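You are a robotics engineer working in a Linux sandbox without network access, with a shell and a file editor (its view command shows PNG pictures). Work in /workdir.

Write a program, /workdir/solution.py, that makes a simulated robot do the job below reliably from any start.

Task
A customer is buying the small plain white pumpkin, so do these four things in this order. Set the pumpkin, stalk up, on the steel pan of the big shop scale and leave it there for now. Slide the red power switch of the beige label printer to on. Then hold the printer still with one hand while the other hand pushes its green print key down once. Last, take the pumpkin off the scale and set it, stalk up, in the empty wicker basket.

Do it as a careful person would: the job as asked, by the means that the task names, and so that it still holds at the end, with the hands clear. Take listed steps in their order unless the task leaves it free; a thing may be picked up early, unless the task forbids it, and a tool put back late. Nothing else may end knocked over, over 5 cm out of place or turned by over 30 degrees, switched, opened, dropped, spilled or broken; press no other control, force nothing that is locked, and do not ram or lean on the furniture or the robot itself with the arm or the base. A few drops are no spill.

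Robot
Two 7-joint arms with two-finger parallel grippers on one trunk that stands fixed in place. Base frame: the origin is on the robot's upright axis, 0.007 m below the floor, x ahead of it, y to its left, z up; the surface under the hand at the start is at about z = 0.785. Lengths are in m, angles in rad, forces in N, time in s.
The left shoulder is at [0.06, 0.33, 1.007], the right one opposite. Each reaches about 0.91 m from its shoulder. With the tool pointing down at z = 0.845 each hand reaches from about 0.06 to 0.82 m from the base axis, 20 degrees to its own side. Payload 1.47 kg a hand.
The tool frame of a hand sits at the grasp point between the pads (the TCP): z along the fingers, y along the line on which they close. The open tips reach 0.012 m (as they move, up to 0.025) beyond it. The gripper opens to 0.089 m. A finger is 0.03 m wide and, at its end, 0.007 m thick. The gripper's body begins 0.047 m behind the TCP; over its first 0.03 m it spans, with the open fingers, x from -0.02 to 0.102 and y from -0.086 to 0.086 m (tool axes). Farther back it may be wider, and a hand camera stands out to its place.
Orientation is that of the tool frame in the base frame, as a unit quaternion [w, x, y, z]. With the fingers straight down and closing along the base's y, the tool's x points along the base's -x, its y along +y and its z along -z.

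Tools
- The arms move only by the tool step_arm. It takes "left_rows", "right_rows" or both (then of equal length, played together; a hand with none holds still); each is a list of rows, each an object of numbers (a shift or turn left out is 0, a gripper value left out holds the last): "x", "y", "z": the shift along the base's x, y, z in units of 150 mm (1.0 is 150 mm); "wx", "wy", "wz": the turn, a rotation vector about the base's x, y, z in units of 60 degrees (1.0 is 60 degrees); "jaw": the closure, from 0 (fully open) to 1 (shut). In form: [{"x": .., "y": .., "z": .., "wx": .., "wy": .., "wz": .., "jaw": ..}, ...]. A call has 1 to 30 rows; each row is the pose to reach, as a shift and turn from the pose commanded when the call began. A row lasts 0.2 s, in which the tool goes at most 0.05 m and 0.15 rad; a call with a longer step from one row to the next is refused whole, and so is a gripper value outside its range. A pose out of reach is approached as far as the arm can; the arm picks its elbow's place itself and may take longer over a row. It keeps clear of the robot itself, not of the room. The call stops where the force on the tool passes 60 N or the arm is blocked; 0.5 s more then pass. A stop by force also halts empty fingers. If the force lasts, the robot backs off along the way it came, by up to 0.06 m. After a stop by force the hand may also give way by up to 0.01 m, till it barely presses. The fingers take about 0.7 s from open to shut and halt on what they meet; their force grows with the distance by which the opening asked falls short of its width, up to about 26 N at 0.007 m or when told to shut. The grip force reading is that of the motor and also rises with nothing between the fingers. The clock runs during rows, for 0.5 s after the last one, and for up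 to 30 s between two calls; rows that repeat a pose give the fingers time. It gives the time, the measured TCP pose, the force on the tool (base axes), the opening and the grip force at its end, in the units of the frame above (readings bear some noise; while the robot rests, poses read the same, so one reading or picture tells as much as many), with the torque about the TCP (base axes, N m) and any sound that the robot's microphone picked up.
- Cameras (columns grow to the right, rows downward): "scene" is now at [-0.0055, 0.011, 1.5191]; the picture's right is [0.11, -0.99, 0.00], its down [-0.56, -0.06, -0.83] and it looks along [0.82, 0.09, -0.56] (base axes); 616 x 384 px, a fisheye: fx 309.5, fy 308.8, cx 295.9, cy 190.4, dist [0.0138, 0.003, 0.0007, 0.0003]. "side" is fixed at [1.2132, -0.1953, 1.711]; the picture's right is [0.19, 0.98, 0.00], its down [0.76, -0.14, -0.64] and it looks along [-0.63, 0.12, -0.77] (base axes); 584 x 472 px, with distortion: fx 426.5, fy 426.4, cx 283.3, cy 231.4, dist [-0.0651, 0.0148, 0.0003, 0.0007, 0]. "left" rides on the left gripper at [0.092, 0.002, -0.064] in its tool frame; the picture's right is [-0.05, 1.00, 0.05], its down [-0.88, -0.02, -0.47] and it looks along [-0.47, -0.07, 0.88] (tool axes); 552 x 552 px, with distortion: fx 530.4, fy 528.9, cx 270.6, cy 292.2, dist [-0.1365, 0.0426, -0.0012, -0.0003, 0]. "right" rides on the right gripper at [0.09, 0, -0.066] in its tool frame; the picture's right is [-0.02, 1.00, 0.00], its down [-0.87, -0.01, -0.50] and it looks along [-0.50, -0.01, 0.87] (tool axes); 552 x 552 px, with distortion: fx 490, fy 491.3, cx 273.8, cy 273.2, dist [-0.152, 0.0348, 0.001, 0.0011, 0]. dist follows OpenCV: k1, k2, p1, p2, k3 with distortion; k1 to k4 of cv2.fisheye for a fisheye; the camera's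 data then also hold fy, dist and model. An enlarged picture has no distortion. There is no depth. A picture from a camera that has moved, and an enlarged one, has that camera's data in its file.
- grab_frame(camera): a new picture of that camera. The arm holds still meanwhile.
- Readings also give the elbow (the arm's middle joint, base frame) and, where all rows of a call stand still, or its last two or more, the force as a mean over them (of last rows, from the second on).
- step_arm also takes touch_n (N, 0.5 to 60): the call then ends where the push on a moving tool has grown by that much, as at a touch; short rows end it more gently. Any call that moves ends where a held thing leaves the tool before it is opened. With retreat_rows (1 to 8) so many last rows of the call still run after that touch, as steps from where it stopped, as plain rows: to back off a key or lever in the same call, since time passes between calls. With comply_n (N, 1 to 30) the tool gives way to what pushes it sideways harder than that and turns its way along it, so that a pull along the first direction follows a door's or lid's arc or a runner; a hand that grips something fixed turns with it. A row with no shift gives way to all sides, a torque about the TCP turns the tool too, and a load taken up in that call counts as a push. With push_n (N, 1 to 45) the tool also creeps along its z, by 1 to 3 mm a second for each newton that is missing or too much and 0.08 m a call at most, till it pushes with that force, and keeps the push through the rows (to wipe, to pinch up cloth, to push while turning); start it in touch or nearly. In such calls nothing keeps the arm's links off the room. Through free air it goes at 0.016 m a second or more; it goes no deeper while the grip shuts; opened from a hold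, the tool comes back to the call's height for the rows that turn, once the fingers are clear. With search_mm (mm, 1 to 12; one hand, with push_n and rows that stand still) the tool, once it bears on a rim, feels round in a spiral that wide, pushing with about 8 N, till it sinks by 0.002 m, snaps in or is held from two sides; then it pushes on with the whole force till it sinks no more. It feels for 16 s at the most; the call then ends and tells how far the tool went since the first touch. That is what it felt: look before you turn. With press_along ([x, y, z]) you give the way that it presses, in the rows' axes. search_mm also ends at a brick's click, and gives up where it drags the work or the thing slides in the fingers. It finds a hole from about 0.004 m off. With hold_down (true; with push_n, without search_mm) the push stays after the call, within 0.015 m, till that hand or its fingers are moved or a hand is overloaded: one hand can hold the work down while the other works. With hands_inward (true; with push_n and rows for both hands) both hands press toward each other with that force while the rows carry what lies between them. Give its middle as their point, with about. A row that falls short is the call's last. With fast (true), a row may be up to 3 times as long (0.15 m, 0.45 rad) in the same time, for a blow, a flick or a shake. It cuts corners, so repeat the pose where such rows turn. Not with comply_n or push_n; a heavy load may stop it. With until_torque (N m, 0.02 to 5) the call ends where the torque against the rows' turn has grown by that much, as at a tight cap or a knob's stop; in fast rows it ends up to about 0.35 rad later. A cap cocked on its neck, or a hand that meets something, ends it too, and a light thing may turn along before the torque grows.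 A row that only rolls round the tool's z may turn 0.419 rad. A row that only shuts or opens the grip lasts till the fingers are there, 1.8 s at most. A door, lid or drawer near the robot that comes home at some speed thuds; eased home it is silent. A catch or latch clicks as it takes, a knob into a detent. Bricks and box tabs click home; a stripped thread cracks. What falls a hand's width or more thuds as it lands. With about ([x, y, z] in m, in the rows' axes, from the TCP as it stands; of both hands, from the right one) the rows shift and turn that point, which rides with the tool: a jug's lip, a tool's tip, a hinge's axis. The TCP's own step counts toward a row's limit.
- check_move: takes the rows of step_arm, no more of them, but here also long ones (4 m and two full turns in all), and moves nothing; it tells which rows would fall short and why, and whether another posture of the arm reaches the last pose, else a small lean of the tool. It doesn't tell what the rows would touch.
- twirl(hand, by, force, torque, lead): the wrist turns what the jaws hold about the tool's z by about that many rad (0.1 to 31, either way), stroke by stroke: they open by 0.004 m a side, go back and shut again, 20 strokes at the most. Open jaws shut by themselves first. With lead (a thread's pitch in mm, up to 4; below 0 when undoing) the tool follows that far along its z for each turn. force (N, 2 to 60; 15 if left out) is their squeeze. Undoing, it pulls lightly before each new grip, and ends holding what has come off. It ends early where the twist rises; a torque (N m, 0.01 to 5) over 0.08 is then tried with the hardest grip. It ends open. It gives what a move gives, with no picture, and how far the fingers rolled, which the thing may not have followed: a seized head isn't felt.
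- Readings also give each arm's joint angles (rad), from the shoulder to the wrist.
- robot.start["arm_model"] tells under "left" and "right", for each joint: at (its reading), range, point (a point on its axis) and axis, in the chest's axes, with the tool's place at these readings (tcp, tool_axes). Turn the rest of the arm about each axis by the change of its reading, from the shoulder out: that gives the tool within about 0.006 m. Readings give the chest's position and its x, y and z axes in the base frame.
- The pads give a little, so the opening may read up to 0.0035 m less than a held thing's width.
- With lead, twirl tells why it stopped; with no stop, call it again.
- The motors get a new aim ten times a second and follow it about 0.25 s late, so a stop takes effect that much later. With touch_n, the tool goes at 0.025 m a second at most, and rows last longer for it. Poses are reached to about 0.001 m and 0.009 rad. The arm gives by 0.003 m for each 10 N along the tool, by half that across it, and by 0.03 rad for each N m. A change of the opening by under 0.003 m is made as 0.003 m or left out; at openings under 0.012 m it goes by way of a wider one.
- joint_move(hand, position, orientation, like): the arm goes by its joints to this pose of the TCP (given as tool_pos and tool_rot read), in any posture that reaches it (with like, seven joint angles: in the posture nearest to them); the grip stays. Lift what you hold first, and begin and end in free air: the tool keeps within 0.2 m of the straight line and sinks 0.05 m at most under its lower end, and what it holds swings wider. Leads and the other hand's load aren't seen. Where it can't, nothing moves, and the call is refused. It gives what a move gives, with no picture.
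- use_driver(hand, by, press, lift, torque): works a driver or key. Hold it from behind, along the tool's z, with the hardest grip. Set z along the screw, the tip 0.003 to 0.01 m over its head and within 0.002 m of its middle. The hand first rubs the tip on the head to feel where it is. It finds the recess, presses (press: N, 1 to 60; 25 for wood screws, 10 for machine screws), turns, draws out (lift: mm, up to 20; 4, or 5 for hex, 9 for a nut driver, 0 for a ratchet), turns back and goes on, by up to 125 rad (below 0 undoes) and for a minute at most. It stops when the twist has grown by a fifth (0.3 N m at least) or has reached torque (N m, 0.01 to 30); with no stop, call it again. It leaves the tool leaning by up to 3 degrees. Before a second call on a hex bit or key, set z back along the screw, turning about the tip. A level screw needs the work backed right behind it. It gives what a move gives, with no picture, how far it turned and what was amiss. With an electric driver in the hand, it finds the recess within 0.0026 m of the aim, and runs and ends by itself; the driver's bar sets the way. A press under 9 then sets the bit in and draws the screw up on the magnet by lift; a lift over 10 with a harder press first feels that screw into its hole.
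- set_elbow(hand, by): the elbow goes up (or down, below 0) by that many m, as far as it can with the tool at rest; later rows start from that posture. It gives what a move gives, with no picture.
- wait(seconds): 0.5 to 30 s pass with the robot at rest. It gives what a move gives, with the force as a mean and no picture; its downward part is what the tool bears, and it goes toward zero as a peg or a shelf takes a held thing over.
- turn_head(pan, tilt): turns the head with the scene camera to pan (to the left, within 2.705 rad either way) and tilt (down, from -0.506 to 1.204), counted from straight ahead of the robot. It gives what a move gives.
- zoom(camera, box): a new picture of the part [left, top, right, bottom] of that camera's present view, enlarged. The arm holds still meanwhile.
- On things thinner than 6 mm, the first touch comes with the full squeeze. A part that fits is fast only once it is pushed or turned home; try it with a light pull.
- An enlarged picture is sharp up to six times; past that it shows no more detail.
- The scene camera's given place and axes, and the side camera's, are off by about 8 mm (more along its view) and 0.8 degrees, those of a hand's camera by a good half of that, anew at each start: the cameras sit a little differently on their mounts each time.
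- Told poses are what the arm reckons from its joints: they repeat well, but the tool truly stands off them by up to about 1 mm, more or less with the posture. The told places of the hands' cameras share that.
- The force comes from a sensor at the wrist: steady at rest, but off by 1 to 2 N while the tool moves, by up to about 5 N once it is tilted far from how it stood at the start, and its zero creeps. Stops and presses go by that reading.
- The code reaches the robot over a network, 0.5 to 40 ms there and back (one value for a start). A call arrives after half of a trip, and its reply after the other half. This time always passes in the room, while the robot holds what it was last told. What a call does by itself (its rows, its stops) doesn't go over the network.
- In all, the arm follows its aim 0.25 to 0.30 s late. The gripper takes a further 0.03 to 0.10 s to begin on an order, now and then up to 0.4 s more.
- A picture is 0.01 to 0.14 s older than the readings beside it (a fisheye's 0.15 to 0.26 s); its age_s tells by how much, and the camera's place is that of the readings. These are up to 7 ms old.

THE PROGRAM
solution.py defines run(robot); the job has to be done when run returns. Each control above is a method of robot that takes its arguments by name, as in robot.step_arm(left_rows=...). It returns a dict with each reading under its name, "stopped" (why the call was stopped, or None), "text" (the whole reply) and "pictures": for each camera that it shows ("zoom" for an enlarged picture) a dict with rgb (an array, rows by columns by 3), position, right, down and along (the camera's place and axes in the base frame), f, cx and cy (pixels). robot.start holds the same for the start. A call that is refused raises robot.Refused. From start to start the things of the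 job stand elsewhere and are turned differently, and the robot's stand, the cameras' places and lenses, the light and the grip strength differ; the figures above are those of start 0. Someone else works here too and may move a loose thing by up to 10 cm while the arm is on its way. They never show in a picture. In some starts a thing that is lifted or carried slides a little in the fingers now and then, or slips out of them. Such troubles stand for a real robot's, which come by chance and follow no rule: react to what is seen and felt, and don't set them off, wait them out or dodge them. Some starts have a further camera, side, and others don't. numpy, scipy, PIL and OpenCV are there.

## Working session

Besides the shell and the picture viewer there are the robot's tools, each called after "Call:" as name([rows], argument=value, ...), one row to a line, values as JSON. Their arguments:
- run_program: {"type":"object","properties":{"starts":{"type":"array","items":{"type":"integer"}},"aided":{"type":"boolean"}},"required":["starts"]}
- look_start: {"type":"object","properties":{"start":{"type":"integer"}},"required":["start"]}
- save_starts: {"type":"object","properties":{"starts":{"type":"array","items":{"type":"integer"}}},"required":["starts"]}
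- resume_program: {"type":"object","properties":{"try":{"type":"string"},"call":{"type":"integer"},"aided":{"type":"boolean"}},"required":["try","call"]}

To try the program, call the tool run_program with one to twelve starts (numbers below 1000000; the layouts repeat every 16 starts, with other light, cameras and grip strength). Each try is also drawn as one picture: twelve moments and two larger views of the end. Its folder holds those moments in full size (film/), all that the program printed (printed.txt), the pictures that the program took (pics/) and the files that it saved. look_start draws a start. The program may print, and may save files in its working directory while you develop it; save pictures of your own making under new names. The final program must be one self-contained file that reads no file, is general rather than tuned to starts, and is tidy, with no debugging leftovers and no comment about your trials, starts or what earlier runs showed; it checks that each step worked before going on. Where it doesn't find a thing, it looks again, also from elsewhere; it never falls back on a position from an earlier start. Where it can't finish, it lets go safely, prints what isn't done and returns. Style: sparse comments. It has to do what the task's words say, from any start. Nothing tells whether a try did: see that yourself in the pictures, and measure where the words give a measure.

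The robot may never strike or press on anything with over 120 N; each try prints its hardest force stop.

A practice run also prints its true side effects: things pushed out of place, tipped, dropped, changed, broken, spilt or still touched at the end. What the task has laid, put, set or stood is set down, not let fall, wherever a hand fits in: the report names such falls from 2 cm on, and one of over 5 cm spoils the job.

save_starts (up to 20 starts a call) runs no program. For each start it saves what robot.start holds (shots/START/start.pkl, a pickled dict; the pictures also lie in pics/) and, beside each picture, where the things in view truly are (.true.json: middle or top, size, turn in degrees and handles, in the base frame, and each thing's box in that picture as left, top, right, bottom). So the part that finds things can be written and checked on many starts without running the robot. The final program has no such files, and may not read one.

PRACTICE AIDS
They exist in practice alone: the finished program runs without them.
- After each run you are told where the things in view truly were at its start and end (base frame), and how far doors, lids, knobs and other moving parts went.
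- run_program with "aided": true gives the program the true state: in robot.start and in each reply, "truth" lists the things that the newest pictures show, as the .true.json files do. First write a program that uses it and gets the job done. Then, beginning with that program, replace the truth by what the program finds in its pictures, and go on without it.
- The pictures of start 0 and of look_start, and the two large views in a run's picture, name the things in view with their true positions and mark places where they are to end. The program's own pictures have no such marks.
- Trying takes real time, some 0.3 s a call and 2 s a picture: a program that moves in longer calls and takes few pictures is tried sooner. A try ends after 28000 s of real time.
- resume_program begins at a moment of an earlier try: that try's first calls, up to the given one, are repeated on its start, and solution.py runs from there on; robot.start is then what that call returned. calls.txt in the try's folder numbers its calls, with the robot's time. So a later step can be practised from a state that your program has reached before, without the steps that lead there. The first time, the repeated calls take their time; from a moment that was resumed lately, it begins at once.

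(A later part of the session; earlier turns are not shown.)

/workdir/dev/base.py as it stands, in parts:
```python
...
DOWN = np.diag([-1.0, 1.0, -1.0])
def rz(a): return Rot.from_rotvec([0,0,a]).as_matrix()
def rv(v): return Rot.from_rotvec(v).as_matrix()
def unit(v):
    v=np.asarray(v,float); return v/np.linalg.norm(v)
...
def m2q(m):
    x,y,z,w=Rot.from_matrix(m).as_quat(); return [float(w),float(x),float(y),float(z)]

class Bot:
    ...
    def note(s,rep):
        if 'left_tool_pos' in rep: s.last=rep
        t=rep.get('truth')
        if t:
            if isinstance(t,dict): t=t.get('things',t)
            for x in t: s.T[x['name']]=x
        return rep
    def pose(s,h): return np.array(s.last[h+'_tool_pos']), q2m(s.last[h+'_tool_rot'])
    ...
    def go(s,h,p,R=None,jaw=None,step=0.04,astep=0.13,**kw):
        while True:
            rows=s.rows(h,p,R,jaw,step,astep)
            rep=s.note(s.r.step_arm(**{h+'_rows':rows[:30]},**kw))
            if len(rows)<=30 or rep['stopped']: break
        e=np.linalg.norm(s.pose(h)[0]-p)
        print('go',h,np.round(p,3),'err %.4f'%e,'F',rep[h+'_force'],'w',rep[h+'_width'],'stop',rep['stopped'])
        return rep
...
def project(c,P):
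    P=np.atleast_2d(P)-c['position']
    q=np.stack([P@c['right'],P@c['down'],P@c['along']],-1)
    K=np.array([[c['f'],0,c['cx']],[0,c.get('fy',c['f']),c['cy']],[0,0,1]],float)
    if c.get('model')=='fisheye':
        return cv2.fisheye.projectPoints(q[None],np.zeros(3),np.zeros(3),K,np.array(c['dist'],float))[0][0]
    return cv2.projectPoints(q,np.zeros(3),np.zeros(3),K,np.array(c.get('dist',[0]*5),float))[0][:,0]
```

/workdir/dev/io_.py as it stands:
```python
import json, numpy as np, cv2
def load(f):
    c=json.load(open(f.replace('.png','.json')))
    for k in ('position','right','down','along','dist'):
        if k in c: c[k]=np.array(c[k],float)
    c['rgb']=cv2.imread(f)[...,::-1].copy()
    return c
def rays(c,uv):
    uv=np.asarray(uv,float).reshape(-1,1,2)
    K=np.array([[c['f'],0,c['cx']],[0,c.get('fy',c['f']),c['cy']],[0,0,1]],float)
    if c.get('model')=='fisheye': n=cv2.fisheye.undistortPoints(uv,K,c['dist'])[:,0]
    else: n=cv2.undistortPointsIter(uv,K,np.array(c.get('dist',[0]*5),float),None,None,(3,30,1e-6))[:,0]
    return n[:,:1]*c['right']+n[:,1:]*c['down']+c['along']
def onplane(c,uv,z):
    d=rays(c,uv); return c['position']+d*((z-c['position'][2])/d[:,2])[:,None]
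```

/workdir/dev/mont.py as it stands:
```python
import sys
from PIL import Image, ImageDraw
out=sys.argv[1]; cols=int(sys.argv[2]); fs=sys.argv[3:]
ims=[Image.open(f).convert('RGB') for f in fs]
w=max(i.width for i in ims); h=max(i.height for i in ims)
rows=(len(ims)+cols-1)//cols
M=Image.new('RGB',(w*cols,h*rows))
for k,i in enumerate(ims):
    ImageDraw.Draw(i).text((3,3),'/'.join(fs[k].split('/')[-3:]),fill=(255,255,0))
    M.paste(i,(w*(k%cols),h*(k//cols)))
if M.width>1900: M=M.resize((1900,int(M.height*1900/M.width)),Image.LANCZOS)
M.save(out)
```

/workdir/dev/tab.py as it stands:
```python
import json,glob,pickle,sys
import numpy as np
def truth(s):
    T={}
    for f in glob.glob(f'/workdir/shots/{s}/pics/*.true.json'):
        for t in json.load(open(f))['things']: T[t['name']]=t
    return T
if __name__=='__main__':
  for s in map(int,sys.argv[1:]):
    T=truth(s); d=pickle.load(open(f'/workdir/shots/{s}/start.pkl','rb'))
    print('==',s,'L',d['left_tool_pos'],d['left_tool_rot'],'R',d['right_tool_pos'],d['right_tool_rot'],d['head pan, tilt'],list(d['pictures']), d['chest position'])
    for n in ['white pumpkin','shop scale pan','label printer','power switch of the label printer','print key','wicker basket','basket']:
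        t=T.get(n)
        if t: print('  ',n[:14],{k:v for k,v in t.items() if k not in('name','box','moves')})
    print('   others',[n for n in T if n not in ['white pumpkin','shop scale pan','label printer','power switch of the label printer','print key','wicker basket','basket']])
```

View /workdir/dev/m.png

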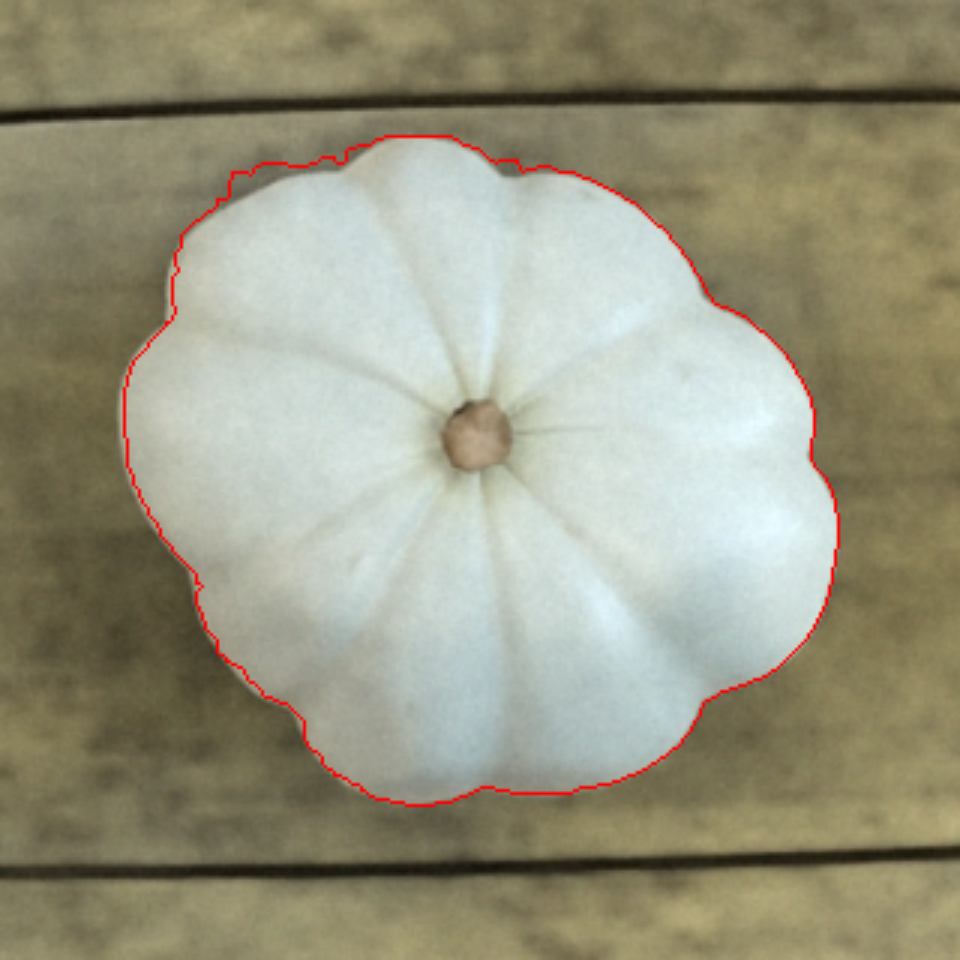

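Call:
save_starts(starts=[16,17,18,19,20,21,22,23,24,25,26,27,28,29,30,31,41,57,73,89])

```text
shots/16: start.pkl, pics/000_scene.true.json, pics/000_right.true.json, pics/000_left.true.json, pics/000_side.true.json
shots/17: start.pkl, pics/000_scene.true.json, pics/000_right.true.json, pics/000_left.true.json, pics/000_side.true.json
shots/18: start.pkl, pics/000_scene.true.json, pics/000_right.true.json, pics/000_left.true.json, pics/000_side.true.json
shots/19: start.pkl, pics/000_scene.true.json, pics/000_right.true.json, pics/000_left.true.json, pics/000_side.true.json
shots/20: start.pkl, pics/000_scene.true.json, pics/000_right.true.json, pics/000_left.true.json, pics/000_side.true.json
shots/21: start.pkl, pics/000_scene.true.json, pics/000_right.true.json, pics/000_left.true.json, pics/000_side.true.json
shots/22: start.pkl, pics/000_scene.true.json, pics/000_right.true.json, pics/000_left.true.json, pics/000_side.true.json
shots/23: start.pkl, pics/000_scene.true.json, pics/000_right.true.json, pics/000_left.true.json, pics/000_side.true.json
shots/24: start.pkl, pics/000_scene.true.json, pics/000_right.true.json, pics/000_left.true.json, pics/000_side.true.json
shots/25: start.pkl, pics/000_scene.true.json, pics/000_right.true.json, pics/000_left.true.json, pics/000_side.true.json
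shots/26: start.pkl, pics/000_scene.true.json, pics/000_right.true.json, pics/000_left.true.json, pics/000_side.true.json
shots/27: start.pkl, pics/000_scene.true.json, pics/000_right.true.json, pics/000_left.true.json, pics/000_side.true.json
shots/28: start.pkl, pics/000_scene.true.json, pics/000_right.true.json, pics/000_left.true.json, pics/000_side.true.json
shots/29: start.pkl, pics/000_scene.true.json, pics/000_right.true.json, pics/000_left.true.json, pics/000_side.true.json
shots/30: start.pkl, pics/000_scene.true.json, pics/000_right.true.json, pics/000_left.true.json, pics/000_side.true.json
shots/31: start.pkl, pics/000_scene.true.json, pics/000_right.true.json, pics/000_left.true.json, pics/000_side.true.json
shots/41: start.pkl, pics/000_scene.true.json, pics/000_right.true.json, pics/000_left.true.json, pics/000_side.true.json
shots/57: start.pkl, pics/000_scene.true.json, pics/000_right.true.json, pics/000_left.true.json, pics/000_side.true.json
shots/73: start.pkl, pics/000_scene.true.json, pics/000_right.true.json, pics/000_left.true.json, pics/000_side.true.json
shots/89: start.pkl, pics/000_scene.true.json, pics/000_right.true.json, pics/000_left.true.json, pics/000_side.true.json
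```

```bash
cd /workdir && python3 dev/tab.py 9 25 41 57 73 89 3 19 | grep -v -e others -e 'print key' -e wicker| cut -c1-190; python3 dev/mont.py dev/m.png 3 shots/{9,25,41,57,73,89}/pics/000_scene.png
```

```text
== 9 L [0.2944, 0.2584, 1.1787] [0.0, 0.0, 1.0, 0.0] R [0.3823, -0.0836, 1.182] [0.0, 0.001, 1.0, -0.001] [0.192, 0.759] ['scene', 'right', 'left', 'side'] [0.0001, -0.0002, 1.0068]
   white pumpkin {'centre': [0.409, -0.144, 0.84], 'size': [0.096, 0.107, 0.068], 'yaw': -167.0, 'tilt': 7, 'foot_top_z': [0.799, 0.88]}
   shop scale pan {'top': [0.834, -0.017, 0.918], 'size': [0.312, 0.232], 'yaw': -93.0}
   label printer {'centre': [0.284, 0.133, 0.846], 'size': [0.127, 0.21, 0.079], 'yaw': 32.0, 'tilt': 0, 'foot_top_z': [0.807, 0.886]}
   power switch o {'centre': [0.269, 0.068, 0.896], 'handles': [[0.269, 0.068, 0.899]], 'axis': [0.85, 0.53, 0.0], 'now': 0.0, 'shut_open': [0.0, 0.017]}
   basket {'top': [0.37, 0.529, 0.815], 'size': [0.298, 0.203], 'yaw': -93.0}
== 25 L [0.3178, 0.2291, 1.1563] [0.0, 0.0, 1.0, 0.0] R [0.3848, -0.0713, 1.1895] [0.0, -0.001, 1.0, 0.0] [0.592, 1.166] ['scene', 'right', 'left', 'side'] [-0.0, -0.0001, 1.007]
   white pumpkin {'centre': [0.409, -0.144, 0.84], 'size': [0.096, 0.107, 0.068], 'yaw': -167.0, 'tilt': 7, 'foot_top_z': [0.799, 0.88]}
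   shop scale pan {'top': [0.834, -0.017, 0.918], 'size': [0.312, 0.232], 'yaw': -93.0}
   label printer {'centre': [0.284, 0.133, 0.846], 'size': [0.127, 0.21, 0.079], 'yaw': 32.0, 'tilt': 0, 'foot_top_z': [0.807, 0.886]}
   power switch o {'centre': [0.269, 0.068, 0.896], 'handles': [[0.269, 0.068, 0.899]], 'axis': [0.85, 0.53, 0.0], 'now': 0.0, 'shut_open': [0.0, 0.017]}
   basket {'top': [0.37, 0.529, 0.815], 'size': [0.298, 0.203], 'yaw': -93.0}
== 41 L [0.3353, 0.2029, 1.1503] [0.001, -0.001, 1.0, -0.001] R [0.3901, -0.0312, 1.1819] [0.001, 0.0, 1.0, 0.0] [0.328, 1.201] ['scene', 'right', 'left', 'side'] [0.0, 0.0001, 1.0071]
   white pumpkin {'centre': [0.408, -0.143, 0.84], 'size': [0.096, 0.107, 0.068], 'yaw': -166.0, 'tilt': 7, 'foot_top_z': [0.799, 0.88]}
   shop scale pan {'top': [0.834, -0.017, 0.918], 'size': [0.312, 0.232], 'yaw': -93.0}
   label printer {'centre': [0.284, 0.133, 0.846], 'size': [0.127, 0.21, 0.079], 'yaw': 32.0, 'tilt': 0, 'foot_top_z': [0.807, 0.886]}
   power switch o {'centre': [0.269, 0.068, 0.896], 'handles': [[0.269, 0.068, 0.899]], 'axis': [0.85, 0.53, 0.0], 'now': 0.0, 'shut_open': [0.0, 0.017]}
   basket {'top': [0.37, 0.529, 0.815], 'size': [0.298, 0.203], 'yaw': -93.0}
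== 57 L [0.3356, 0.201, 1.2535] [0.001, 0.001, 1.0, 0.0] R [0.3859, -0.0657, 1.1599] [0.0, 0.0, 1.0, 0.0] [0.6, 0.883] ['scene', 'right', 'left', 'side'] [0.0, 0.0001, 1.0071]
   white pumpkin {'centre': [0.408, -0.143, 0.84], 'size': [0.096, 0.107, 0.068], 'yaw': -166.0, 'tilt': 7, 'foot_top_z': [0.799, 0.88]}
   shop scale pan {'top': [0.834, -0.017, 0.918], 'size': [0.312, 0.232], 'yaw': -93.0}
   label printer {'centre': [0.284, 0.133, 0.846], 'size': [0.127, 0.21, 0.079], 'yaw': 32.0, 'tilt': 0, 'foot_top_z': [0.807, 0.886]}
   power switch o {'centre': [0.269, 0.068, 0.896], 'handles': [[0.269, 0.068, 0.899]], 'axis': [0.85, 0.53, 0.0], 'now': 0.0, 'shut_open': [0.0, 0.017]}
   basket {'top': [0.37, 0.529, 0.815], 'size': [0.298, 0.203], 'yaw': -93.0}
== 73 L [0.3146, 0.2345, 1.173] [0.0, -0.001, 1.0, 0.0] R [0.3786, -0.1001, 1.1768] [0.0, 0.001, 1.0, 0.0] [0.559, 1.028] ['scene', 'right', 'left', 'side'] [-0.0, 0.0001, 1.0071]
   white pumpkin {'centre': [0.409, -0.144, 0.84], 'size': [0.096, 0.107, 0.068], 'yaw': -167.0, 'tilt': 7, 'foot_top_z': [0.799, 0.88]}
   shop scale pan {'top': [0.834, -0.017, 0.918], 'size': [0.312, 0.232], 'yaw': -93.0}
   label printer {'centre': [0.284, 0.133, 0.846], 'size': [0.127, 0.21, 0.079], 'yaw': 32.0, 'tilt': 0, 'foot_top_z': [0.807, 0.886]}
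   power switch o {'centre': [0.269, 0.068, 0.896], 'handles': [[0.269, 0.068, 0.899]], 'axis': [0.85, 0.53, 0.0], 'now': 0.0, 'shut_open': [0.0, 0.017]}
   basket {'top': [0.37, 0.529, 0.815], 'size': [0.298, 0.203], 'yaw': -93.0}
== 89 L [0.3057, 0.2439, 1.2554] [0.0, 0.002, 1.0, 0.002] R [0.3779, -0.1044, 1.2081] [0.0, 0.001, 1.0, 0.0] [0.546, 1.105] ['scene', 'right', 'left', 'side'] [0.0001, -0.0, 1.0071]
   white pumpkin {'centre': [0.408, -0.143, 0.84], 'size': [0.096, 0.107, 0.068], 'yaw': -166.0, 'tilt': 7, 'foot_top_z': [0.799, 0.88]}
   shop scale pan {'top': [0.834, -0.017, 0.918], 'size': [0.312, 0.232], 'yaw': -93.0}
   label printer {'centre': [0.284, 0.133, 0.846], 'size': [0.127, 0.21, 0.079], 'yaw': 32.0, 'tilt': 0, 'foot_top_z': [0.807, 0.886]}
   power switch o {'centre': [0.269, 0.068, 0.896], 'handles': [[0.269, 0.068, 0.899]], 'axis': [0.85, 0.53, 0.0], 'now': 0.0, 'shut_open': [0.0, 0.017]}
   basket {'top': [0.37, 0.529, 0.815], 'size': [0.298, 0.203], 'yaw': -93.0}
== 3 L [0.3192, 0.0331, 1.1567] [-0.001, -0.001, 1.0, 0.0] R [0.3661, -0.283, 1.0758] [-0.001, 0.001, 1.0, 0.0] [0.326, 1.18] ['scene', 'right', 'left', 'side'] [-0.0, -0.0, 1.0069]
   white pumpkin {'centre': [0.333, -0.283, 0.744], 'size': [0.086, 0.097, 0.061], 'yaw': -2.0, 'tilt': 7, 'foot_top_z': [0.707, 0.78]}
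   shop scale pan {'top': [0.789, -0.221, 0.813], 'size': [0.281, 0.209], 'yaw': -92.0}
   label printer {'centre': [0.33, -0.16, 0.749], 'size': [0.114, 0.189, 0.071], 'yaw': -89.0, 'tilt': 0, 'foot_top_z': [0.714, 0.785]}
   power switch o {'centre': [0.286, -0.118, 0.794], 'handles': [[0.286, -0.118, 0.796]], 'axis': [0.02, -1.0, 0.0], 'now': -0.0, 'shut_open': [0.0, 0.015]}
   basket {'top': [0.351, 0.297, 0.721], 'size': [0.267, 0.182], 'yaw': 88.0}
== 19 L [0.4628, -0.0085, 1.0675] [0.0, 0.0, 1.0, 0.0] R [0.3528, -0.3883, 1.1207] [0.0, 0.001, 1.0, 0.0] [0.372, 0.693] ['scene', 'right', 'left', 'side'] [0.0002, 0.0, 1.0068]
   white pumpkin {'centre': [0.333, -0.283, 0.744], 'size': [0.086, 0.097, 0.061], 'yaw': -2.0, 'tilt': 7, 'foot_top_z': [0.707, 0.78]}
   shop scale pan {'top': [0.789, -0.222, 0.813], 'size': [0.281, 0.209], 'yaw': -92.0}
   label printer {'centre': [0.329, -0.16, 0.749], 'size': [0.114, 0.189, 0.071], 'yaw': -89.0, 'tilt': 0, 'foot_top_z': [0.714, 0.785]}
   power switch o {'centre': [0.286, -0.118, 0.794], 'handles': [[0.286, -0.118, 0.796]], 'axis': [0.02, -1.0, 0.0], 'now': -0.0, 'shut_open': [0.0, 0.015]}
   basket {'top': [0.351, 0.297, 0.721], 'size': [0.267, 0.182], 'yaw': 88.0}
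```

View /workdir/dev/m.png

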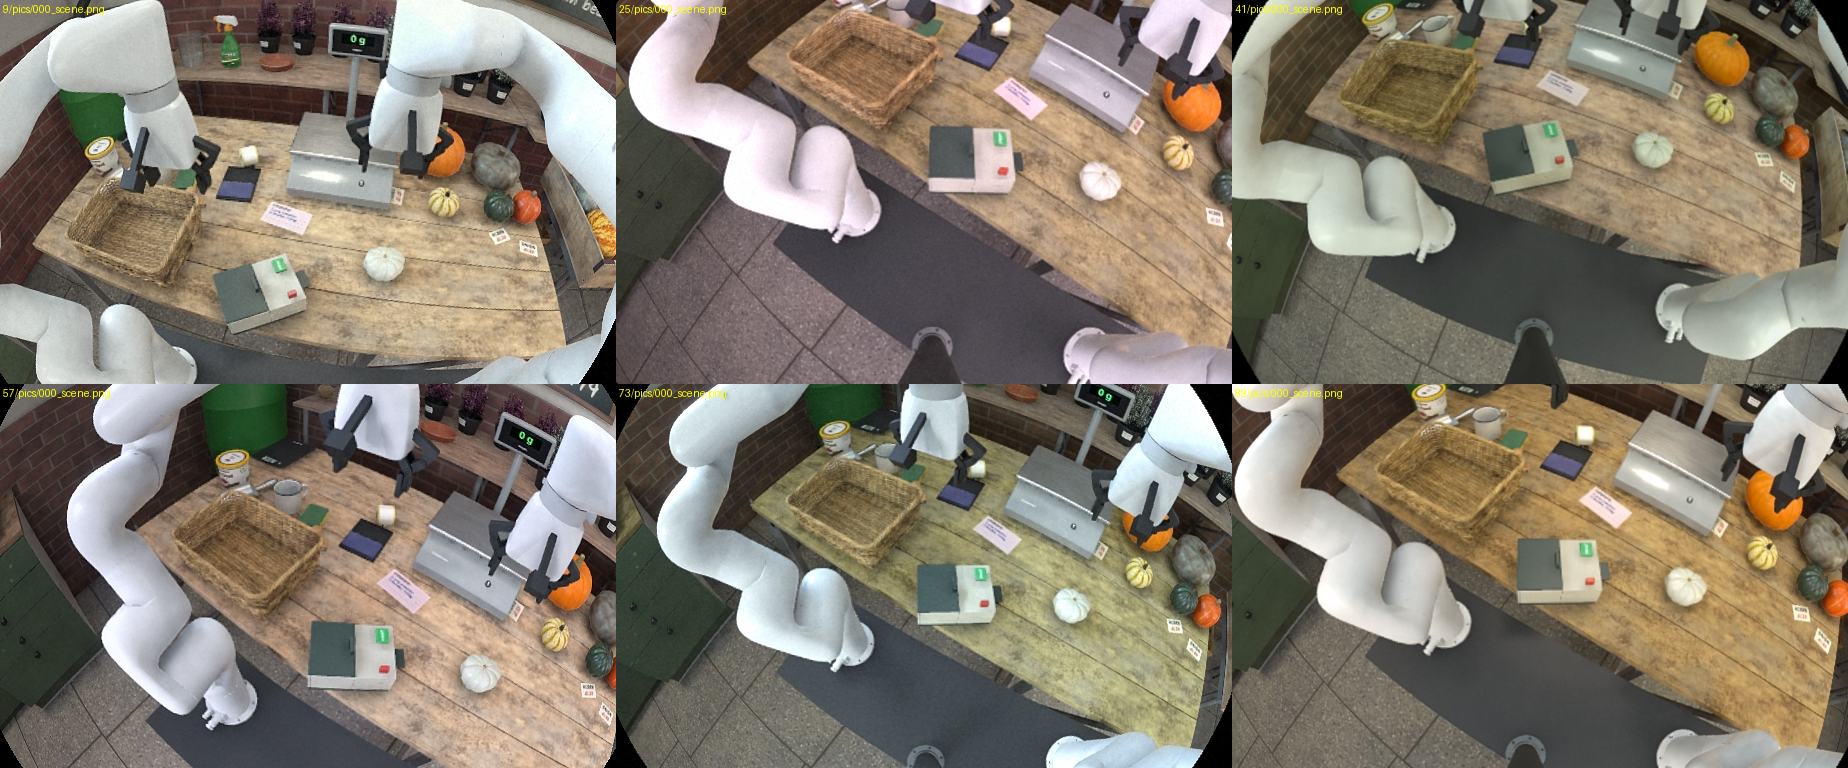

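```bash
cd /workdir && cat >> dev/base.py <<'E'

def skew(a): return np.array([[0,-a[2],a[1]],[a[2],0,-a[0]],[-a[1],a[0],0]])
class Kin:
    def __init__(s,model,chest):
        s.at=np.array(model['at']); s.lo,s.hi=np.array(model['range']).T
        s.pt=np.array(model['point'])+chest
        s.ax=np.array([unit(a) for a in model['axis']])
        s.tcp=np.array(model['tcp'])+chest
        s.R=Rot.from_matrix(np.array(model['tool_axes']).T).as_matrix()
        s.K=np.array([skew(a) for a in s.ax]); s.K2=s.K@s.K
    def fk(s,q):
        d=np.asarray(q)-s.at
        Rs=np.eye(3)+np.sin(d)[:,None,None]*s.K+(1-np.cos(d))[:,None,None]*s.K2
        R=np.eye(3); t=np.zeros(3); P=np.empty((7,3)); A=np.empty((7,3))
        for i in range(7):
            P[i]=R@s.pt[i]+t; A[i]=R@s.ax[i]
            R=R@Rs[i]; t=P[i]-R@s.pt[i]
        return R@s.tcp+t,R@s.R,P,A
    def ik(s,p,R,q,tidy=0.3,iters=80):
        q=np.array(q,float)
        for it in range(iters):
            p1,R1,P,A=s.fk(q)
            e=np.r_[p-p1,0.3*cv2.Rodrigues(R@R1.T)[0][:,0]]
            J=np.vstack([np.cross(A,p1-P).T,0.3*A.T])
            Ji=J.T@np.linalg.inv(J@J.T+1e-4*np.eye(6))
            g=np.zeros(7); g[2]=-tidy*q[2]*(it<iters-15)
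            dq=Ji@e+g-Ji@(J@g)
            dq*=min(1,0.4/(abs(dq).max()+1e-9))
            q=np.clip(q+dq,s.lo+0.02,s.hi-0.02)
            if abs(dq).max()<1e-3: break
        return q,np.linalg.norm(e)
    def posture(s,p,R):
        d=p-R[:,2]*0.25-s.pt[0]
        j1=np.arctan2(d[1],d[0])*s.ax[0][2]
        best=None
        for j7 in (0,-2,2):
            q,e=s.ik(p,R,[j1,0,0,1.8,0,1.3,j7])
            sc=e*100+0.01*abs(q[6])+0.05*abs(q[2])
            if best is None or sc<best[0]: best=(sc,q,e)
        return best[1:]
def tool(az,tilt,cam_up=True):
    "fingers lean out along azimuth az; camera on the far (upper) side or the near one"
    R=rz(az)@rv([0,-tilt,0])@DOWN
    return R@rz(np.pi) if cam_up else R
def jmove(b,h,p,R):
    q,e=b.kin[h].posture(np.asarray(p,float),R)
    try:
        rep=b.note(b.r.joint_move(hand=h,position=[float(x) for x in p],orientation=m2q(R),like=[float(x) for x in q]))
    except b.r.Refused as ex:
        print('refused',ex,np.round(q,2),e); return None
    print('jm',h,np.round(p,3),'like',np.round(q,2),'%.4f'%e,'got',np.round(rep[h+'_joint angles'],2),rep['stopped'])
    return rep
def mkbot(robot):
    b=Bot(robot)
    am=robot.start.get('arm_model') or pickle.load(open('/workdir/shots/0/start.pkl','rb'))['arm_model']
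    b.kin={h:Kin(am[h],np.array(robot.start['chest position'])) for h in ('left','right')}
    return b
E
cat dev/base.py > solution.py; cat >> solution.py <<'E'
def run(robot):
    b=mkbot(robot)
    c=np.array(b.T['white pumpkin']['centre'])
    jmove(b,'left',[0.3,0.55,1.15],tool(0.7,0))
    jmove(b,'right',[0.42,-0.2,1.15],tool(0.4,0))
    rep=robot.check_move(right_rows=[{'x':1.0},{'x':4.0}]); print(rep)
    camoff=np.array([0.09,0,-0.066]); al=np.array([-0.5,0,0.866])
    log=[]
    for az in np.radians([-120,-80,-40,0,40,80,120,160]):
        for tilt,dist in ((0.5,0.22),(-0.15,0.24),(-0.62,0.25)):
            R=tool(az,tilt)
            aim=R@unit(al+np.array([0.12,0,0.07]))
            p=c-aim*dist-R@camoff
            q,e=b.kin['right'].posture(p,R)
            if e>0.002 or abs(q[2])>0.5: print('skip',az,tilt,e,q); continue
            if tilt<-0.5 and 1.2<az<2.9: p[2]+=0.04
            if tilt==0.5:
                p0,R0=b.pose('right'); b.go('right',[p0[0],p0[1],1.08])
                if jmove(b,'right',p+[0,0,0.1],R) is None: break
            rep=b.go('right',p,R)
            print(rep['right_joint angles'],rep['right_elbow'])
            b.note(robot.wait(seconds=0.5))
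            rep=robot.grab_frame(camera='right')
            log.append((b.pose('right'),rep['pictures']['right']))
    pickle.dump(log,open('ring.pkl','wb'))
E
```

```text
(no output)
```

Call:
run_program(starts=[9], aided=true)

```text
start 9: the program ran to its end; ended at 97 s after 91 calls; force stops 0; side effects: none; picture: runs/004_start9/film.png
truly, at the start (base frame, m): white pumpkin middle [0.409, -0.144, 0.84], turned -167.0 degrees; shop scale pan top [0.834, -0.017, 0.918], turned -93.0 degrees; power switch of the label printer middle [0.269, 0.068, 0.896], slid to 0.0 (shut 0.0, open 0.017); label printer middle [0.284, 0.133, 0.846], turned 32.0 degrees; print key middle [0.336, 0.11, 0.895], slid to -0.0 (shut 0.0, open 0.004); basket top [0.37, 0.529, 0.815], turned -93.0 degrees; lid of the label printer middle [0.255, 0.18, 0.891], turned to -0.0 degrees (shut 0.0, open 105.0); shop scale tare button middle [0.658, -0.071, 0.875], slid to -0.0 (shut 0.0, open 0.002); wicker basket middle [0.37, 0.529, 0.87], turned -93.0 degrees
truly, at the end (base frame, m): white pumpkin middle [0.409, -0.144, 0.84], turned -167.0 degrees; shop scale pan top [0.834, -0.017, 0.918], turned -93.0 degrees; power switch of the label printer middle [0.269, 0.068, 0.896], slid to 0.0 (shut 0.0, open 0.017); label printer middle [0.284, 0.133, 0.846], turned 32.0 degrees; print key middle [0.336, 0.11, 0.895], slid to -0.0 (shut 0.0, open 0.004); basket top [0.37, 0.529, 0.815], turned -93.0 degrees; wicker basket middle [0.37, 0.529, 0.87], turned -93.0 degrees; lid of the label printer middle [0.255, 0.18, 0.891], turned to -0.0 degrees (shut 0.0, open 105.0); shop scale tare button middle [0.658, -0.071, 0.875], slid to -0.0 (shut 0.0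, open 0.002); order card middle [0.551, 0.135, 0.807], turned -104.0 degrees; rubber stamp middle [0.544, 0.42, 0.848], turned -61.0 degrees; price ticket middle [0.693, -0.195, 0.807], turned -13.0 degrees; striped squash middle [0.655, -0.345, 0.847], turned -129.0 degrees
truly, parts that move: power switch of the label printer slides from 0 (shut) to 17 (open) mm: 0 at the start, 0 to 0 on the way, 0 at the end; print key slides from 0 (shut) to 4 (open) mm: -0 at the start, -0 to -0 on the way, -0 at the end; lid of the label printer turns from 0 (shut) to 105 (open) degrees: -0 at the start, -0 to -0 on the way, -0 at the end; shop scale tare button slides from 0 (shut) to 2 (open) mm: -0 at the start, -0 to -0 on the way, -0 at the end
88 stop None
[0.398, -0.89, -0.023, 2.946, 0.227, 0.62, -0.468] [-0.1192, -0.407, 1.2318]
go right [ 0.427 -0.129  0.995] err 0.0008 F [0.0, 0.2, -0.1] w 0.0888 stop None
[0.33, -0.063, 0.18, 2.007, -0.014, 1.347, -0.187] [0.088, -0.3101, 1.3031]
go right [ 0.485 -0.08   0.972] err 0.0004 F [-0.3, 0.3, -0.5] w 0.0888 stop None
[0.456, 0.67, 0.195, 1.096, -0.168, 2.004, -0.066] [0.255, -0.2228, 1.205]
go right [ 0.485 -0.08   1.08 ] err 0.0103 F [-0.2, 0.1, -0.3] w 0.0888 stop None
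jm right [ 0.396 -0.215  1.057] like [ 0.04 -0.56 -0.01  2.38  0.51  1.25 -1.51] 0.0000 got [ 0.07 -0.56 -0.03  2.39  0.5   1.24 -1.5 ] None
go right [ 0.396 -0.215  0.957] err 0.0009 F [-0.3, 0.5, -0.1] w 0.0888 stop None
[0.106, -0.48, -0.033, 2.608, 0.581, 0.967, -1.646] [-0.0278, -0.3408, 1.2909]
go right [ 0.413 -0.121  0.995] err 0.0004 F [-0.3, 0.6, 0.0] w 0.0888 stop None
[0.087, -0.15, 0.48, 2.091, -0.045, 1.285, -0.817] [0.0601, -0.306, 1.3039]
go right [ 0.426 -0.046  1.012] err 0.0003 F [-0.3, 0.5, -0.2] w 0.0888 stop None
[0.386, 0.452, 0.606, 1.405, -0.501, 1.93, -0.417] [0.2041, -0.239, 1.2519]
go right [ 0.426 -0.046  1.08 ] err 0.0008 F [0.2, 0.7, -0.4] w 0.0888 stop None
jm right [ 0.445 -0.207  1.057] like [ 0.05 -0.11  0.    1.93  0.44  1.56 -2.11] 0.0000 got [-0.02 -0.11  0.06  1.93  0.44  1.57 -2.11] None
go right [ 0.445 -0.207  0.957] err 0.0008 F [-0.2, 0.4, 0.2] w 0.0888 stop None
[-0.009, -0.047, 0.075, 2.15, 0.466, 1.307, -2.217] [0.099, -0.326, 1.3021]
go right [ 0.397 -0.124  0.995] err 0.0007 F [-0.4, 0.4, -0.3] w 0.0888 stop None
[0.183, -0.281, 0.407, 2.232, -0.044, 1.176, -1.494] [0.0218, -0.3162, 1.302]
go right [ 0.359 -0.058  1.012] err 0.0005 F [-0.5, 0.6, -0.1] w 0.0888 stop None
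[0.258, -0.065, 0.768, 2.023, -0.497, 1.494, -0.953] [0.0688, -0.2901, 1.3019]
go right [ 0.359 -0.058  1.08 ] err 0.0010 F [0.1, 0.5, 0.1] w 0.0888 stop None
jm right [ 0.477 -0.169  1.057] like [ 0.21  0.25  0.    1.47  0.27  1.85 -2.56] 0.0000 got [ 0.22  0.24 -0.    1.47  0.26  1.84 -2.56] None
go right [ 0.477 -0.169  0.957] err 0.0013 F [0.1, 0.5, 0.2] w 0.0888 stop None
[0.213, 0.272, 0.012, 1.723, 0.264, 1.585, -2.625] [0.186, -0.3022, 1.2752]
go right [ 0.387 -0.136  0.995] err 0.0013 F [-0.1, 0.6, -0.2] w 0.0888 stop None
[0.36, -0.401, 0.215, 2.379, -0.037, 1.061, -2.211] [-0.007, -0.3429, 1.2972]
go right [ 0.315 -0.11   1.012] err 0.0005 F [0.0, 0.6, 0.0] w 0.0888 stop None
[0.403, -0.754, 0.562, 2.611, -0.251, 0.991, -1.792] [-0.1062, -0.3699, 1.2509]
```

```bash
cd /workdir; head -5 runs/004_start9/printed.txt | cut -c1-900; ls runs/004_start9; python3 dev/mont.py dev/m.png 6 $(ls runs/004_start9/pics/*.png | grep -v /000_)
```

```text
jm left [0.3  0.55 1.15] like [-0.73 -0.47 -0.01  1.96 -0.    1.65 -0.04] 0.0000 got [-0.7  -0.47 -0.02  1.96 -0.01  1.66 -0.03] None
jm right [ 0.42 -0.2   1.15] like [ 0.35 -0.28  0.    1.81  0.    1.62 -0.05] 0.0000 got [ 0.32 -0.28  0.02  1.81  0.01  1.62 -0.06] None
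{'stopped': None, 'text': 'right hand would fall short: row 2 (row 2: the arm is stretched; short by 0.379 m and 0.0 rad; no clear posture reaches the last pose from here)', 'right hand would fall short': 'row 2 (row 2: the arm is stretched; short by 0.379 m and 0.0 rad; no clear posture reaches the last pose from here)', 'truth': [{'name': 'white pumpkin', 'centre': [0.409, -0.144, 0.84], 'size': [0.096, 0.107, 0.068], 'yaw': -167.0, 'tilt': 7, 'foot_top_z': [0.799, 0.88]}, {'name': 'shop scale pan', 'top': [0.834, -0.017, 0.918], 'size': [0.312, 0.232], 'yaw': -93.0}, {'name': 'power switch of the label printer', 'centre': [0.269, 0.068, 0.896], 'handles': [[0.269, 0.068, 0.899]], 'moves': 'slides', 'axis': [0.85, 0.53, 0.0], 'now': 0.0, 'shut_open': [0.0, 0.017]}, {'name': 'label printer', 'centre': [0.284, 0.133, 0.846], 'size': [0.127, 0.21, 0.079], 'yaw': 32.0, 'tilt': 0, 'foot_top
go right [ 0.419 -0.2    1.08 ] err 0.0012 F [-0.3, -0.1, 0.1] w 0.0888 stop None
jm right [ 0.445 -0.081  1.057] like [ 0.68  0.35 -0.    1.32 -0.19  1.94  2.75] 0.0000 got [ 0.7   0.35 -0.02  1.32 -0.18  1.93  2.74] None
calls.txt
film
film.png
pics
printed.txt
ring.pkl
solution.py
```

View /workdir/dev/m.png

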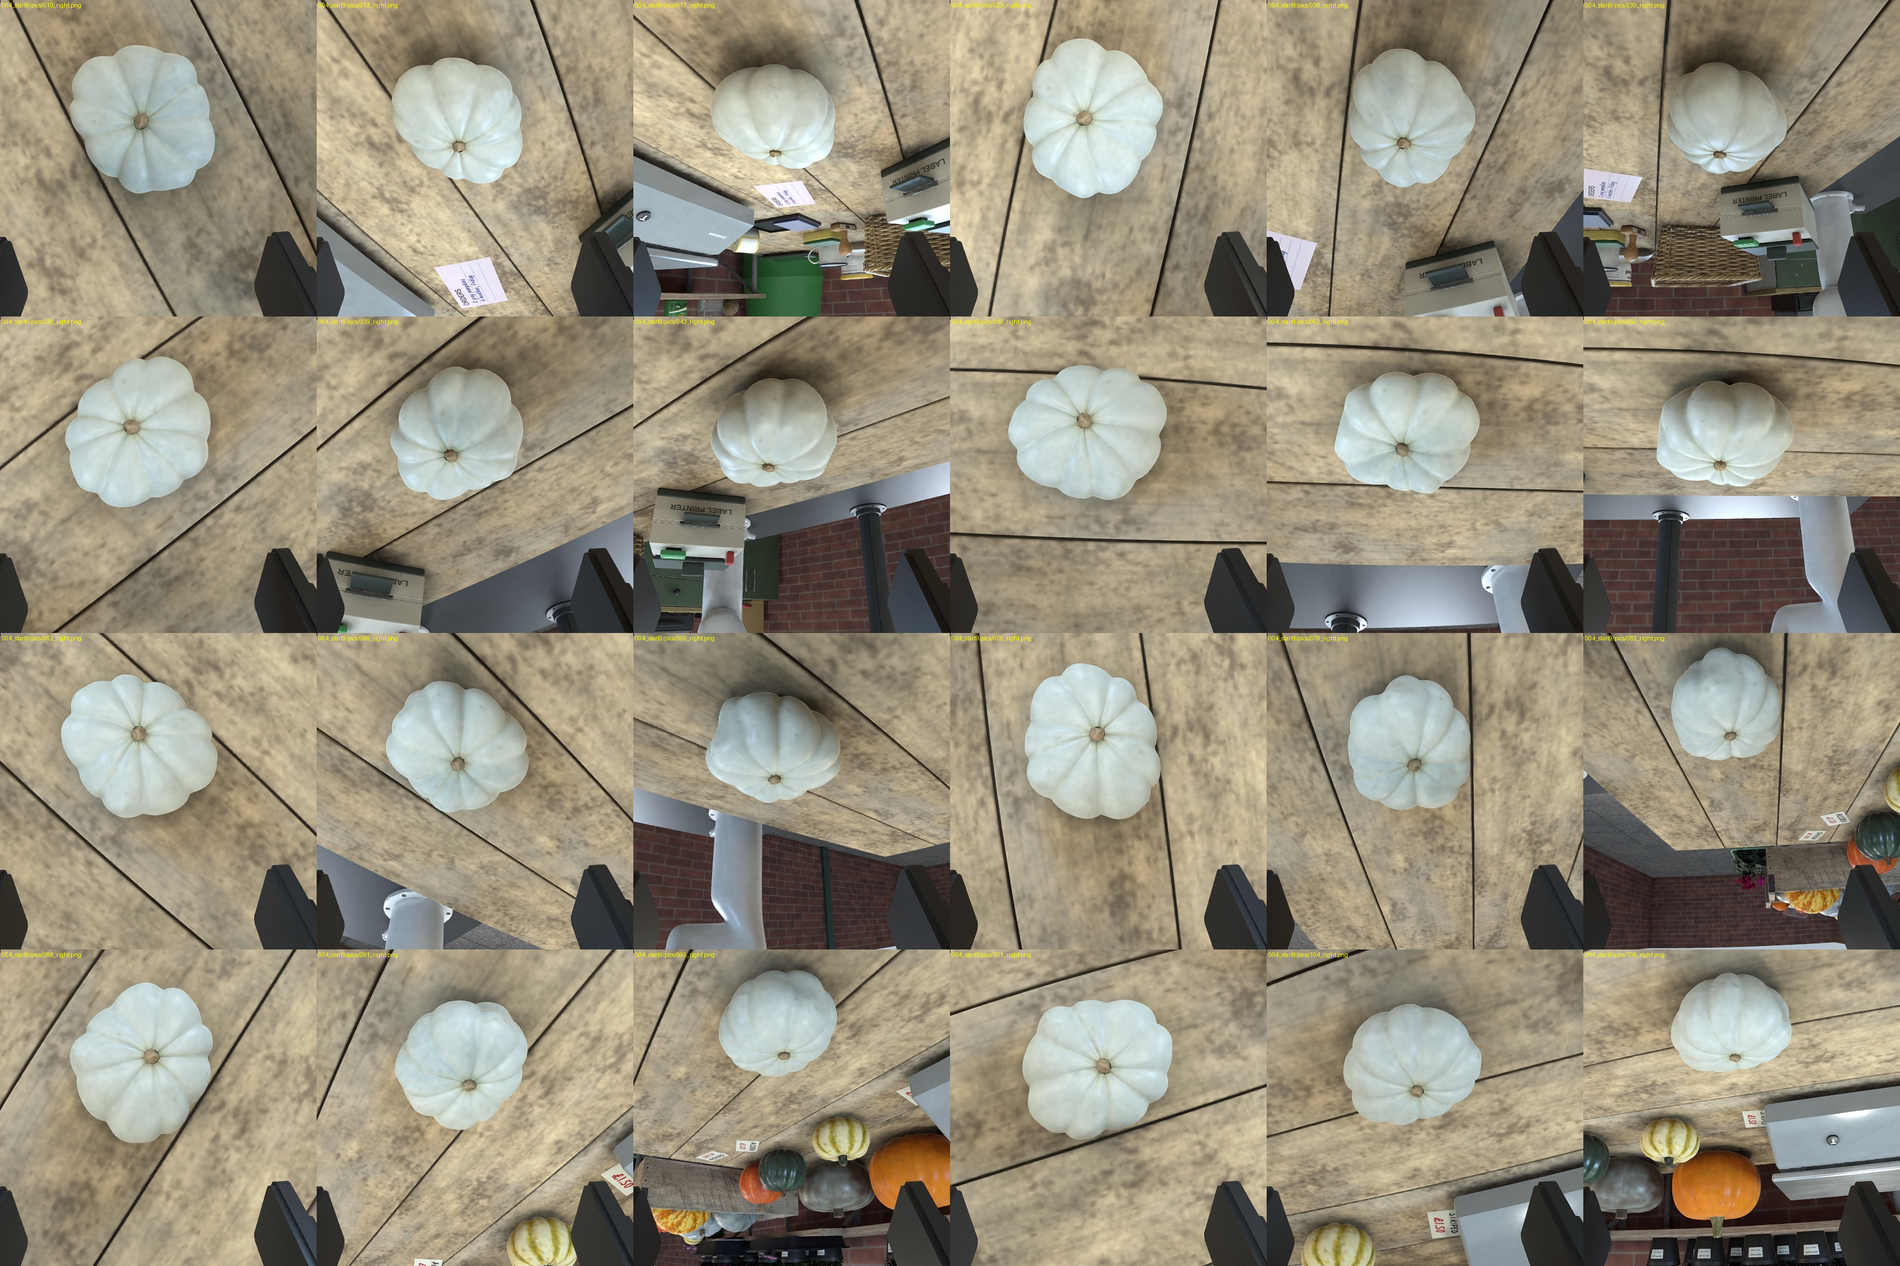

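```bash
cd /workdir/dev && cat > t2.py <<'E'
from io_ import *
from base import *
from scipy.optimize import least_squares
log=pickle.load(open('/workdir/runs/004_start9/ring.pkl','rb'))
cams=[c for _,c in log]
def fix(c,x):
    A=np.stack([c['right'],c['down'],c['along']],1)
    B=A@rv(x[3:6]); d=dict(c); d.update(position=c['position']+A@x[:3],right=B[:,0],down=B[:,1],along=B[:,2])
    if len(x)>7:
        d['f']=c['f']*(1+x[7]); d['fy']=c['fy']*(1+x[7]); d['cx']=c['cx']+x[8]*500; d['cy']=c['cy']+x[9]*500
    return d
sift=cv2.SIFT_create(1500,contrastThreshold=0.01)
F=[]
for c in cams:
    g=cv2.cvtColor(c['rgb'],cv2.COLOR_RGB2GRAY)
    k,d=sift.detectAndCompute(g,None); F.append((np.array([p.pt for p in k]),d))
M=[]
bf=cv2.BFMatcher()
for i in range(len(cams)):
  for j in range(i):
    m=[a for a,b in bf.knnMatch(F[i][1],F[j][1],k=2) if a.distance<0.75*b.distance]
    if not m: continue
    a=F[i][0][[x.queryIdx for x in m]]; b=F[j][0][[x.trainIdx for x in m]]
    ok=np.linalg.norm(onplane(cams[i],a,0.807)-onplane(cams[j],b,0.807),axis=1)<0.02
    ok&=np.linalg.norm(onplane(cams[i],a,0.807)[:,:2]-[0.409,-0.144],axis=1)>0.06
    if ok.sum()>8: M.append((i,j,a[ok][:60],b[ok][:60]))
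print(len(M),sum(len(m[2]) for m in M))
def res(x,M):
    C=[fix(c,x) for c in cams]
    return np.concatenate([(onplane(C[i],a,x[6])-onplane(C[j],b,x[6]))[:,:2].ravel() for i,j,a,b in M])*1000
for n in (10,7):
    x0=np.zeros(n); x0[6]=0.807
    s=least_squares(res,x0,loss='cauchy',f_scale=0.5,args=(M,),x_scale=0.001)
    print(np.round(s.x,4),np.median(abs(res(x0,M))),np.median(abs(s.fun)))
pickle.dump([fix(c,s.x) for c in cams],open('ringfix.pkl','wb'))
(p,R),c=log[0]; c2=fix(c,s.x)
print(R.T@(c['position']-p),R.T@(c2['position']-p))
E
python3 t2.py
```

```text
239 10429
[ 2.000e-03  3.000e-03  8.000e-04  1.080e-02  6.200e-03 -3.200e-03
  8.062e-01 -4.500e-03 -1.900e-03 -2.100e-03] 2.7079621676289745 0.2204651898854021
[ 2.200e-03  3.200e-03 -6.000e-04  9.300e-03  7.200e-03 -2.900e-03
  8.061e-01] 2.7079621676289745 0.2250767374729068
[ 0.0901037  -0.0002538  -0.06414701] [ 0.08770169  0.00192453 -0.06637688]
```

```bash
cd /workdir/dev && cat > t3.py <<'E'
from io_ import *
from base import *
from scipy import ndimage as ndi
cams=pickle.load(open('ringfix.pkl','rb'))
c0=np.array([0.409,-0.144,0.84])
S=[];ims=[]
for c in cams:
    u,v=project(c,c0)[0]; d=np.linalg.norm(c0-c['position']); r=c['f']/d
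    yy,xx=np.mgrid[:552,:552]; rr=np.hypot(xx-u,yy-v)/r
    m=np.full((552,552),cv2.GC_BGD,np.uint8); m[rr<0.066]=cv2.GC_PR_BGD; m[rr<0.045]=cv2.GC_PR_FGD; m[rr<0.03]=cv2.GC_FGD
    cv2.grabCut(c['rgb'],m,None,np.zeros((1,65)),np.zeros((1,65)),4,cv2.GC_INIT_WITH_MASK)
    m=(m&1).astype(np.uint8); m=cv2.morphologyEx(m,cv2.MORPH_OPEN,cv2.getStructuringElement(2,(15,15)))
    l,_=ndi.label(m); m=ndi.binary_fill_holes(l==l[int(v),int(u)])
    S.append((ndi.distance_transform_edt(m)-ndi.distance_transform_edt(~m))/r)
    im=c['rgb'].copy(); cv2.drawContours(im,cv2.findContours(m.astype(np.uint8),0,1)[0],-1,(255,0,0),1)
    ims.append(cv2.getRectSubPix(im,(310,310),(u,v)))
cv2.imwrite('m.png',np.vstack([np.hstack(ims[i:i+6]) for i in range(0,24,6)])[...,::-1])
g=np.mgrid[-0.062:0.062:0.001,-0.062:0.062:0.001,-0.0335:0.04:0.001]; sh=g.shape[1:]
P=g.reshape(3,-1).T+c0
idx=np.arange(len(P)); bad=np.zeros(len(P),int)
for c,s in zip(cams,S):
    uv=np.concatenate([project(c,P[idx[k:k+100000]]) for k in range(0,len(idx),100000)])
    v=ndi.map_coordinates(s,uv[:,::-1].T,order=1,mode='nearest')
    bad[idx]+=(v<0)*1+(v<-0.002)
    idx=idx[bad[idx]<2]
V=(bad<2).reshape(sh)
Q=P[(V&~ndi.binary_erosion(V)).ravel()]
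np.save('hull9.npy',Q)
print('vol',V.sum()*1e-3,'cm3 com',P[V.ravel()].mean(0),Q.min(0),Q.max(0))
print('az  ',*['%6d'%e for e in range(-40,41,10)])
for a in range(-60,61,5):
    row=[]
    for e in range(-40,41,10):
        u=rz(np.radians(a))@[np.cos(np.radians(e)),0,np.sin(np.radians(e))]
        row.append(np.ptp(Q@u)*1000+0.5)
    print('%4d'%a,*['%6.1f'%x for x in row])
E
python3 t3.py
```

```text
vol 415.449 cm3 com [ 0.40922989 -0.14143681  0.84089464] [ 0.362  -0.196   0.8065] [ 0.456  -0.089   0.8795]
az      -40    -30    -20    -10      0     10     20     30     40
 -60  101.9  106.2  108.5  109.7  109.0  106.8  104.2  102.2   99.6
 -55  101.3  105.5  107.8  108.9  108.3  106.3  103.8  101.6   99.1
 -50  100.5  104.6  107.0  107.8  107.5  105.6  103.2  101.2   98.4
 -45   99.3  103.1  105.5  106.2  105.9  104.4  102.1  100.2   97.2
 -40   98.3  102.3  104.6  105.0  104.4  102.6  100.7   99.1   95.7
 -35   97.5  101.2  103.4  103.8  103.2  101.0   98.9   97.3   94.2
 -30   96.4   99.9  101.9  102.2  101.5   99.7   98.2   96.1   92.9
 -25   94.8   98.2   99.9  100.3   99.3   98.8   97.7   95.7   92.0
 -20   92.9   96.4   97.7   98.4   98.8   98.3   96.8   95.0   91.9
 -15   91.2   94.7   96.2   97.6   98.0   97.4   95.6   93.9   91.5
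 -10   90.6   94.1   95.4   96.3   96.7   96.0   94.5   92.8   90.7
  -5   90.8   93.8   94.7   94.8   94.9   94.3   93.0   91.4   89.5
   0   91.6   94.1   95.1   95.0   94.5   93.8   92.2   90.5   88.8
   5   93.0   95.7   96.7   96.8   96.2   94.9   93.0   90.5   88.9
  10   94.1   97.0   97.8   97.8   97.2   95.6   94.0   91.3   88.7
  15   94.9   97.8   98.6   98.4   97.6   96.3   94.7   91.8   88.3
  20   95.2   98.1   98.9   98.9   98.1   96.6   94.9   91.9   88.6
  25   95.4   98.0   98.9   98.9   98.1   96.5   94.7   91.8   88.9
  30   96.2   98.4   99.3   99.7   99.4   97.4   95.4   92.4   89.7
  35   96.4   98.6  100.1  100.6  100.3   98.2   95.8   93.1   90.2
  40   96.6   98.7  100.5  101.2  100.6   98.6   96.2   93.8   90.7
  45   96.6   98.8  100.4  101.1  100.2   98.7   96.5   94.5   91.3
  50   96.6   99.4  101.8  102.4  101.9   99.9   97.6   95.5   92.6
  55   97.0  100.4  102.8  103.4  102.7  100.8   98.3   96.9   94.2
  60   97.5  101.1  103.5  103.9  103.2  101.4   99.9   98.6   95.7
```

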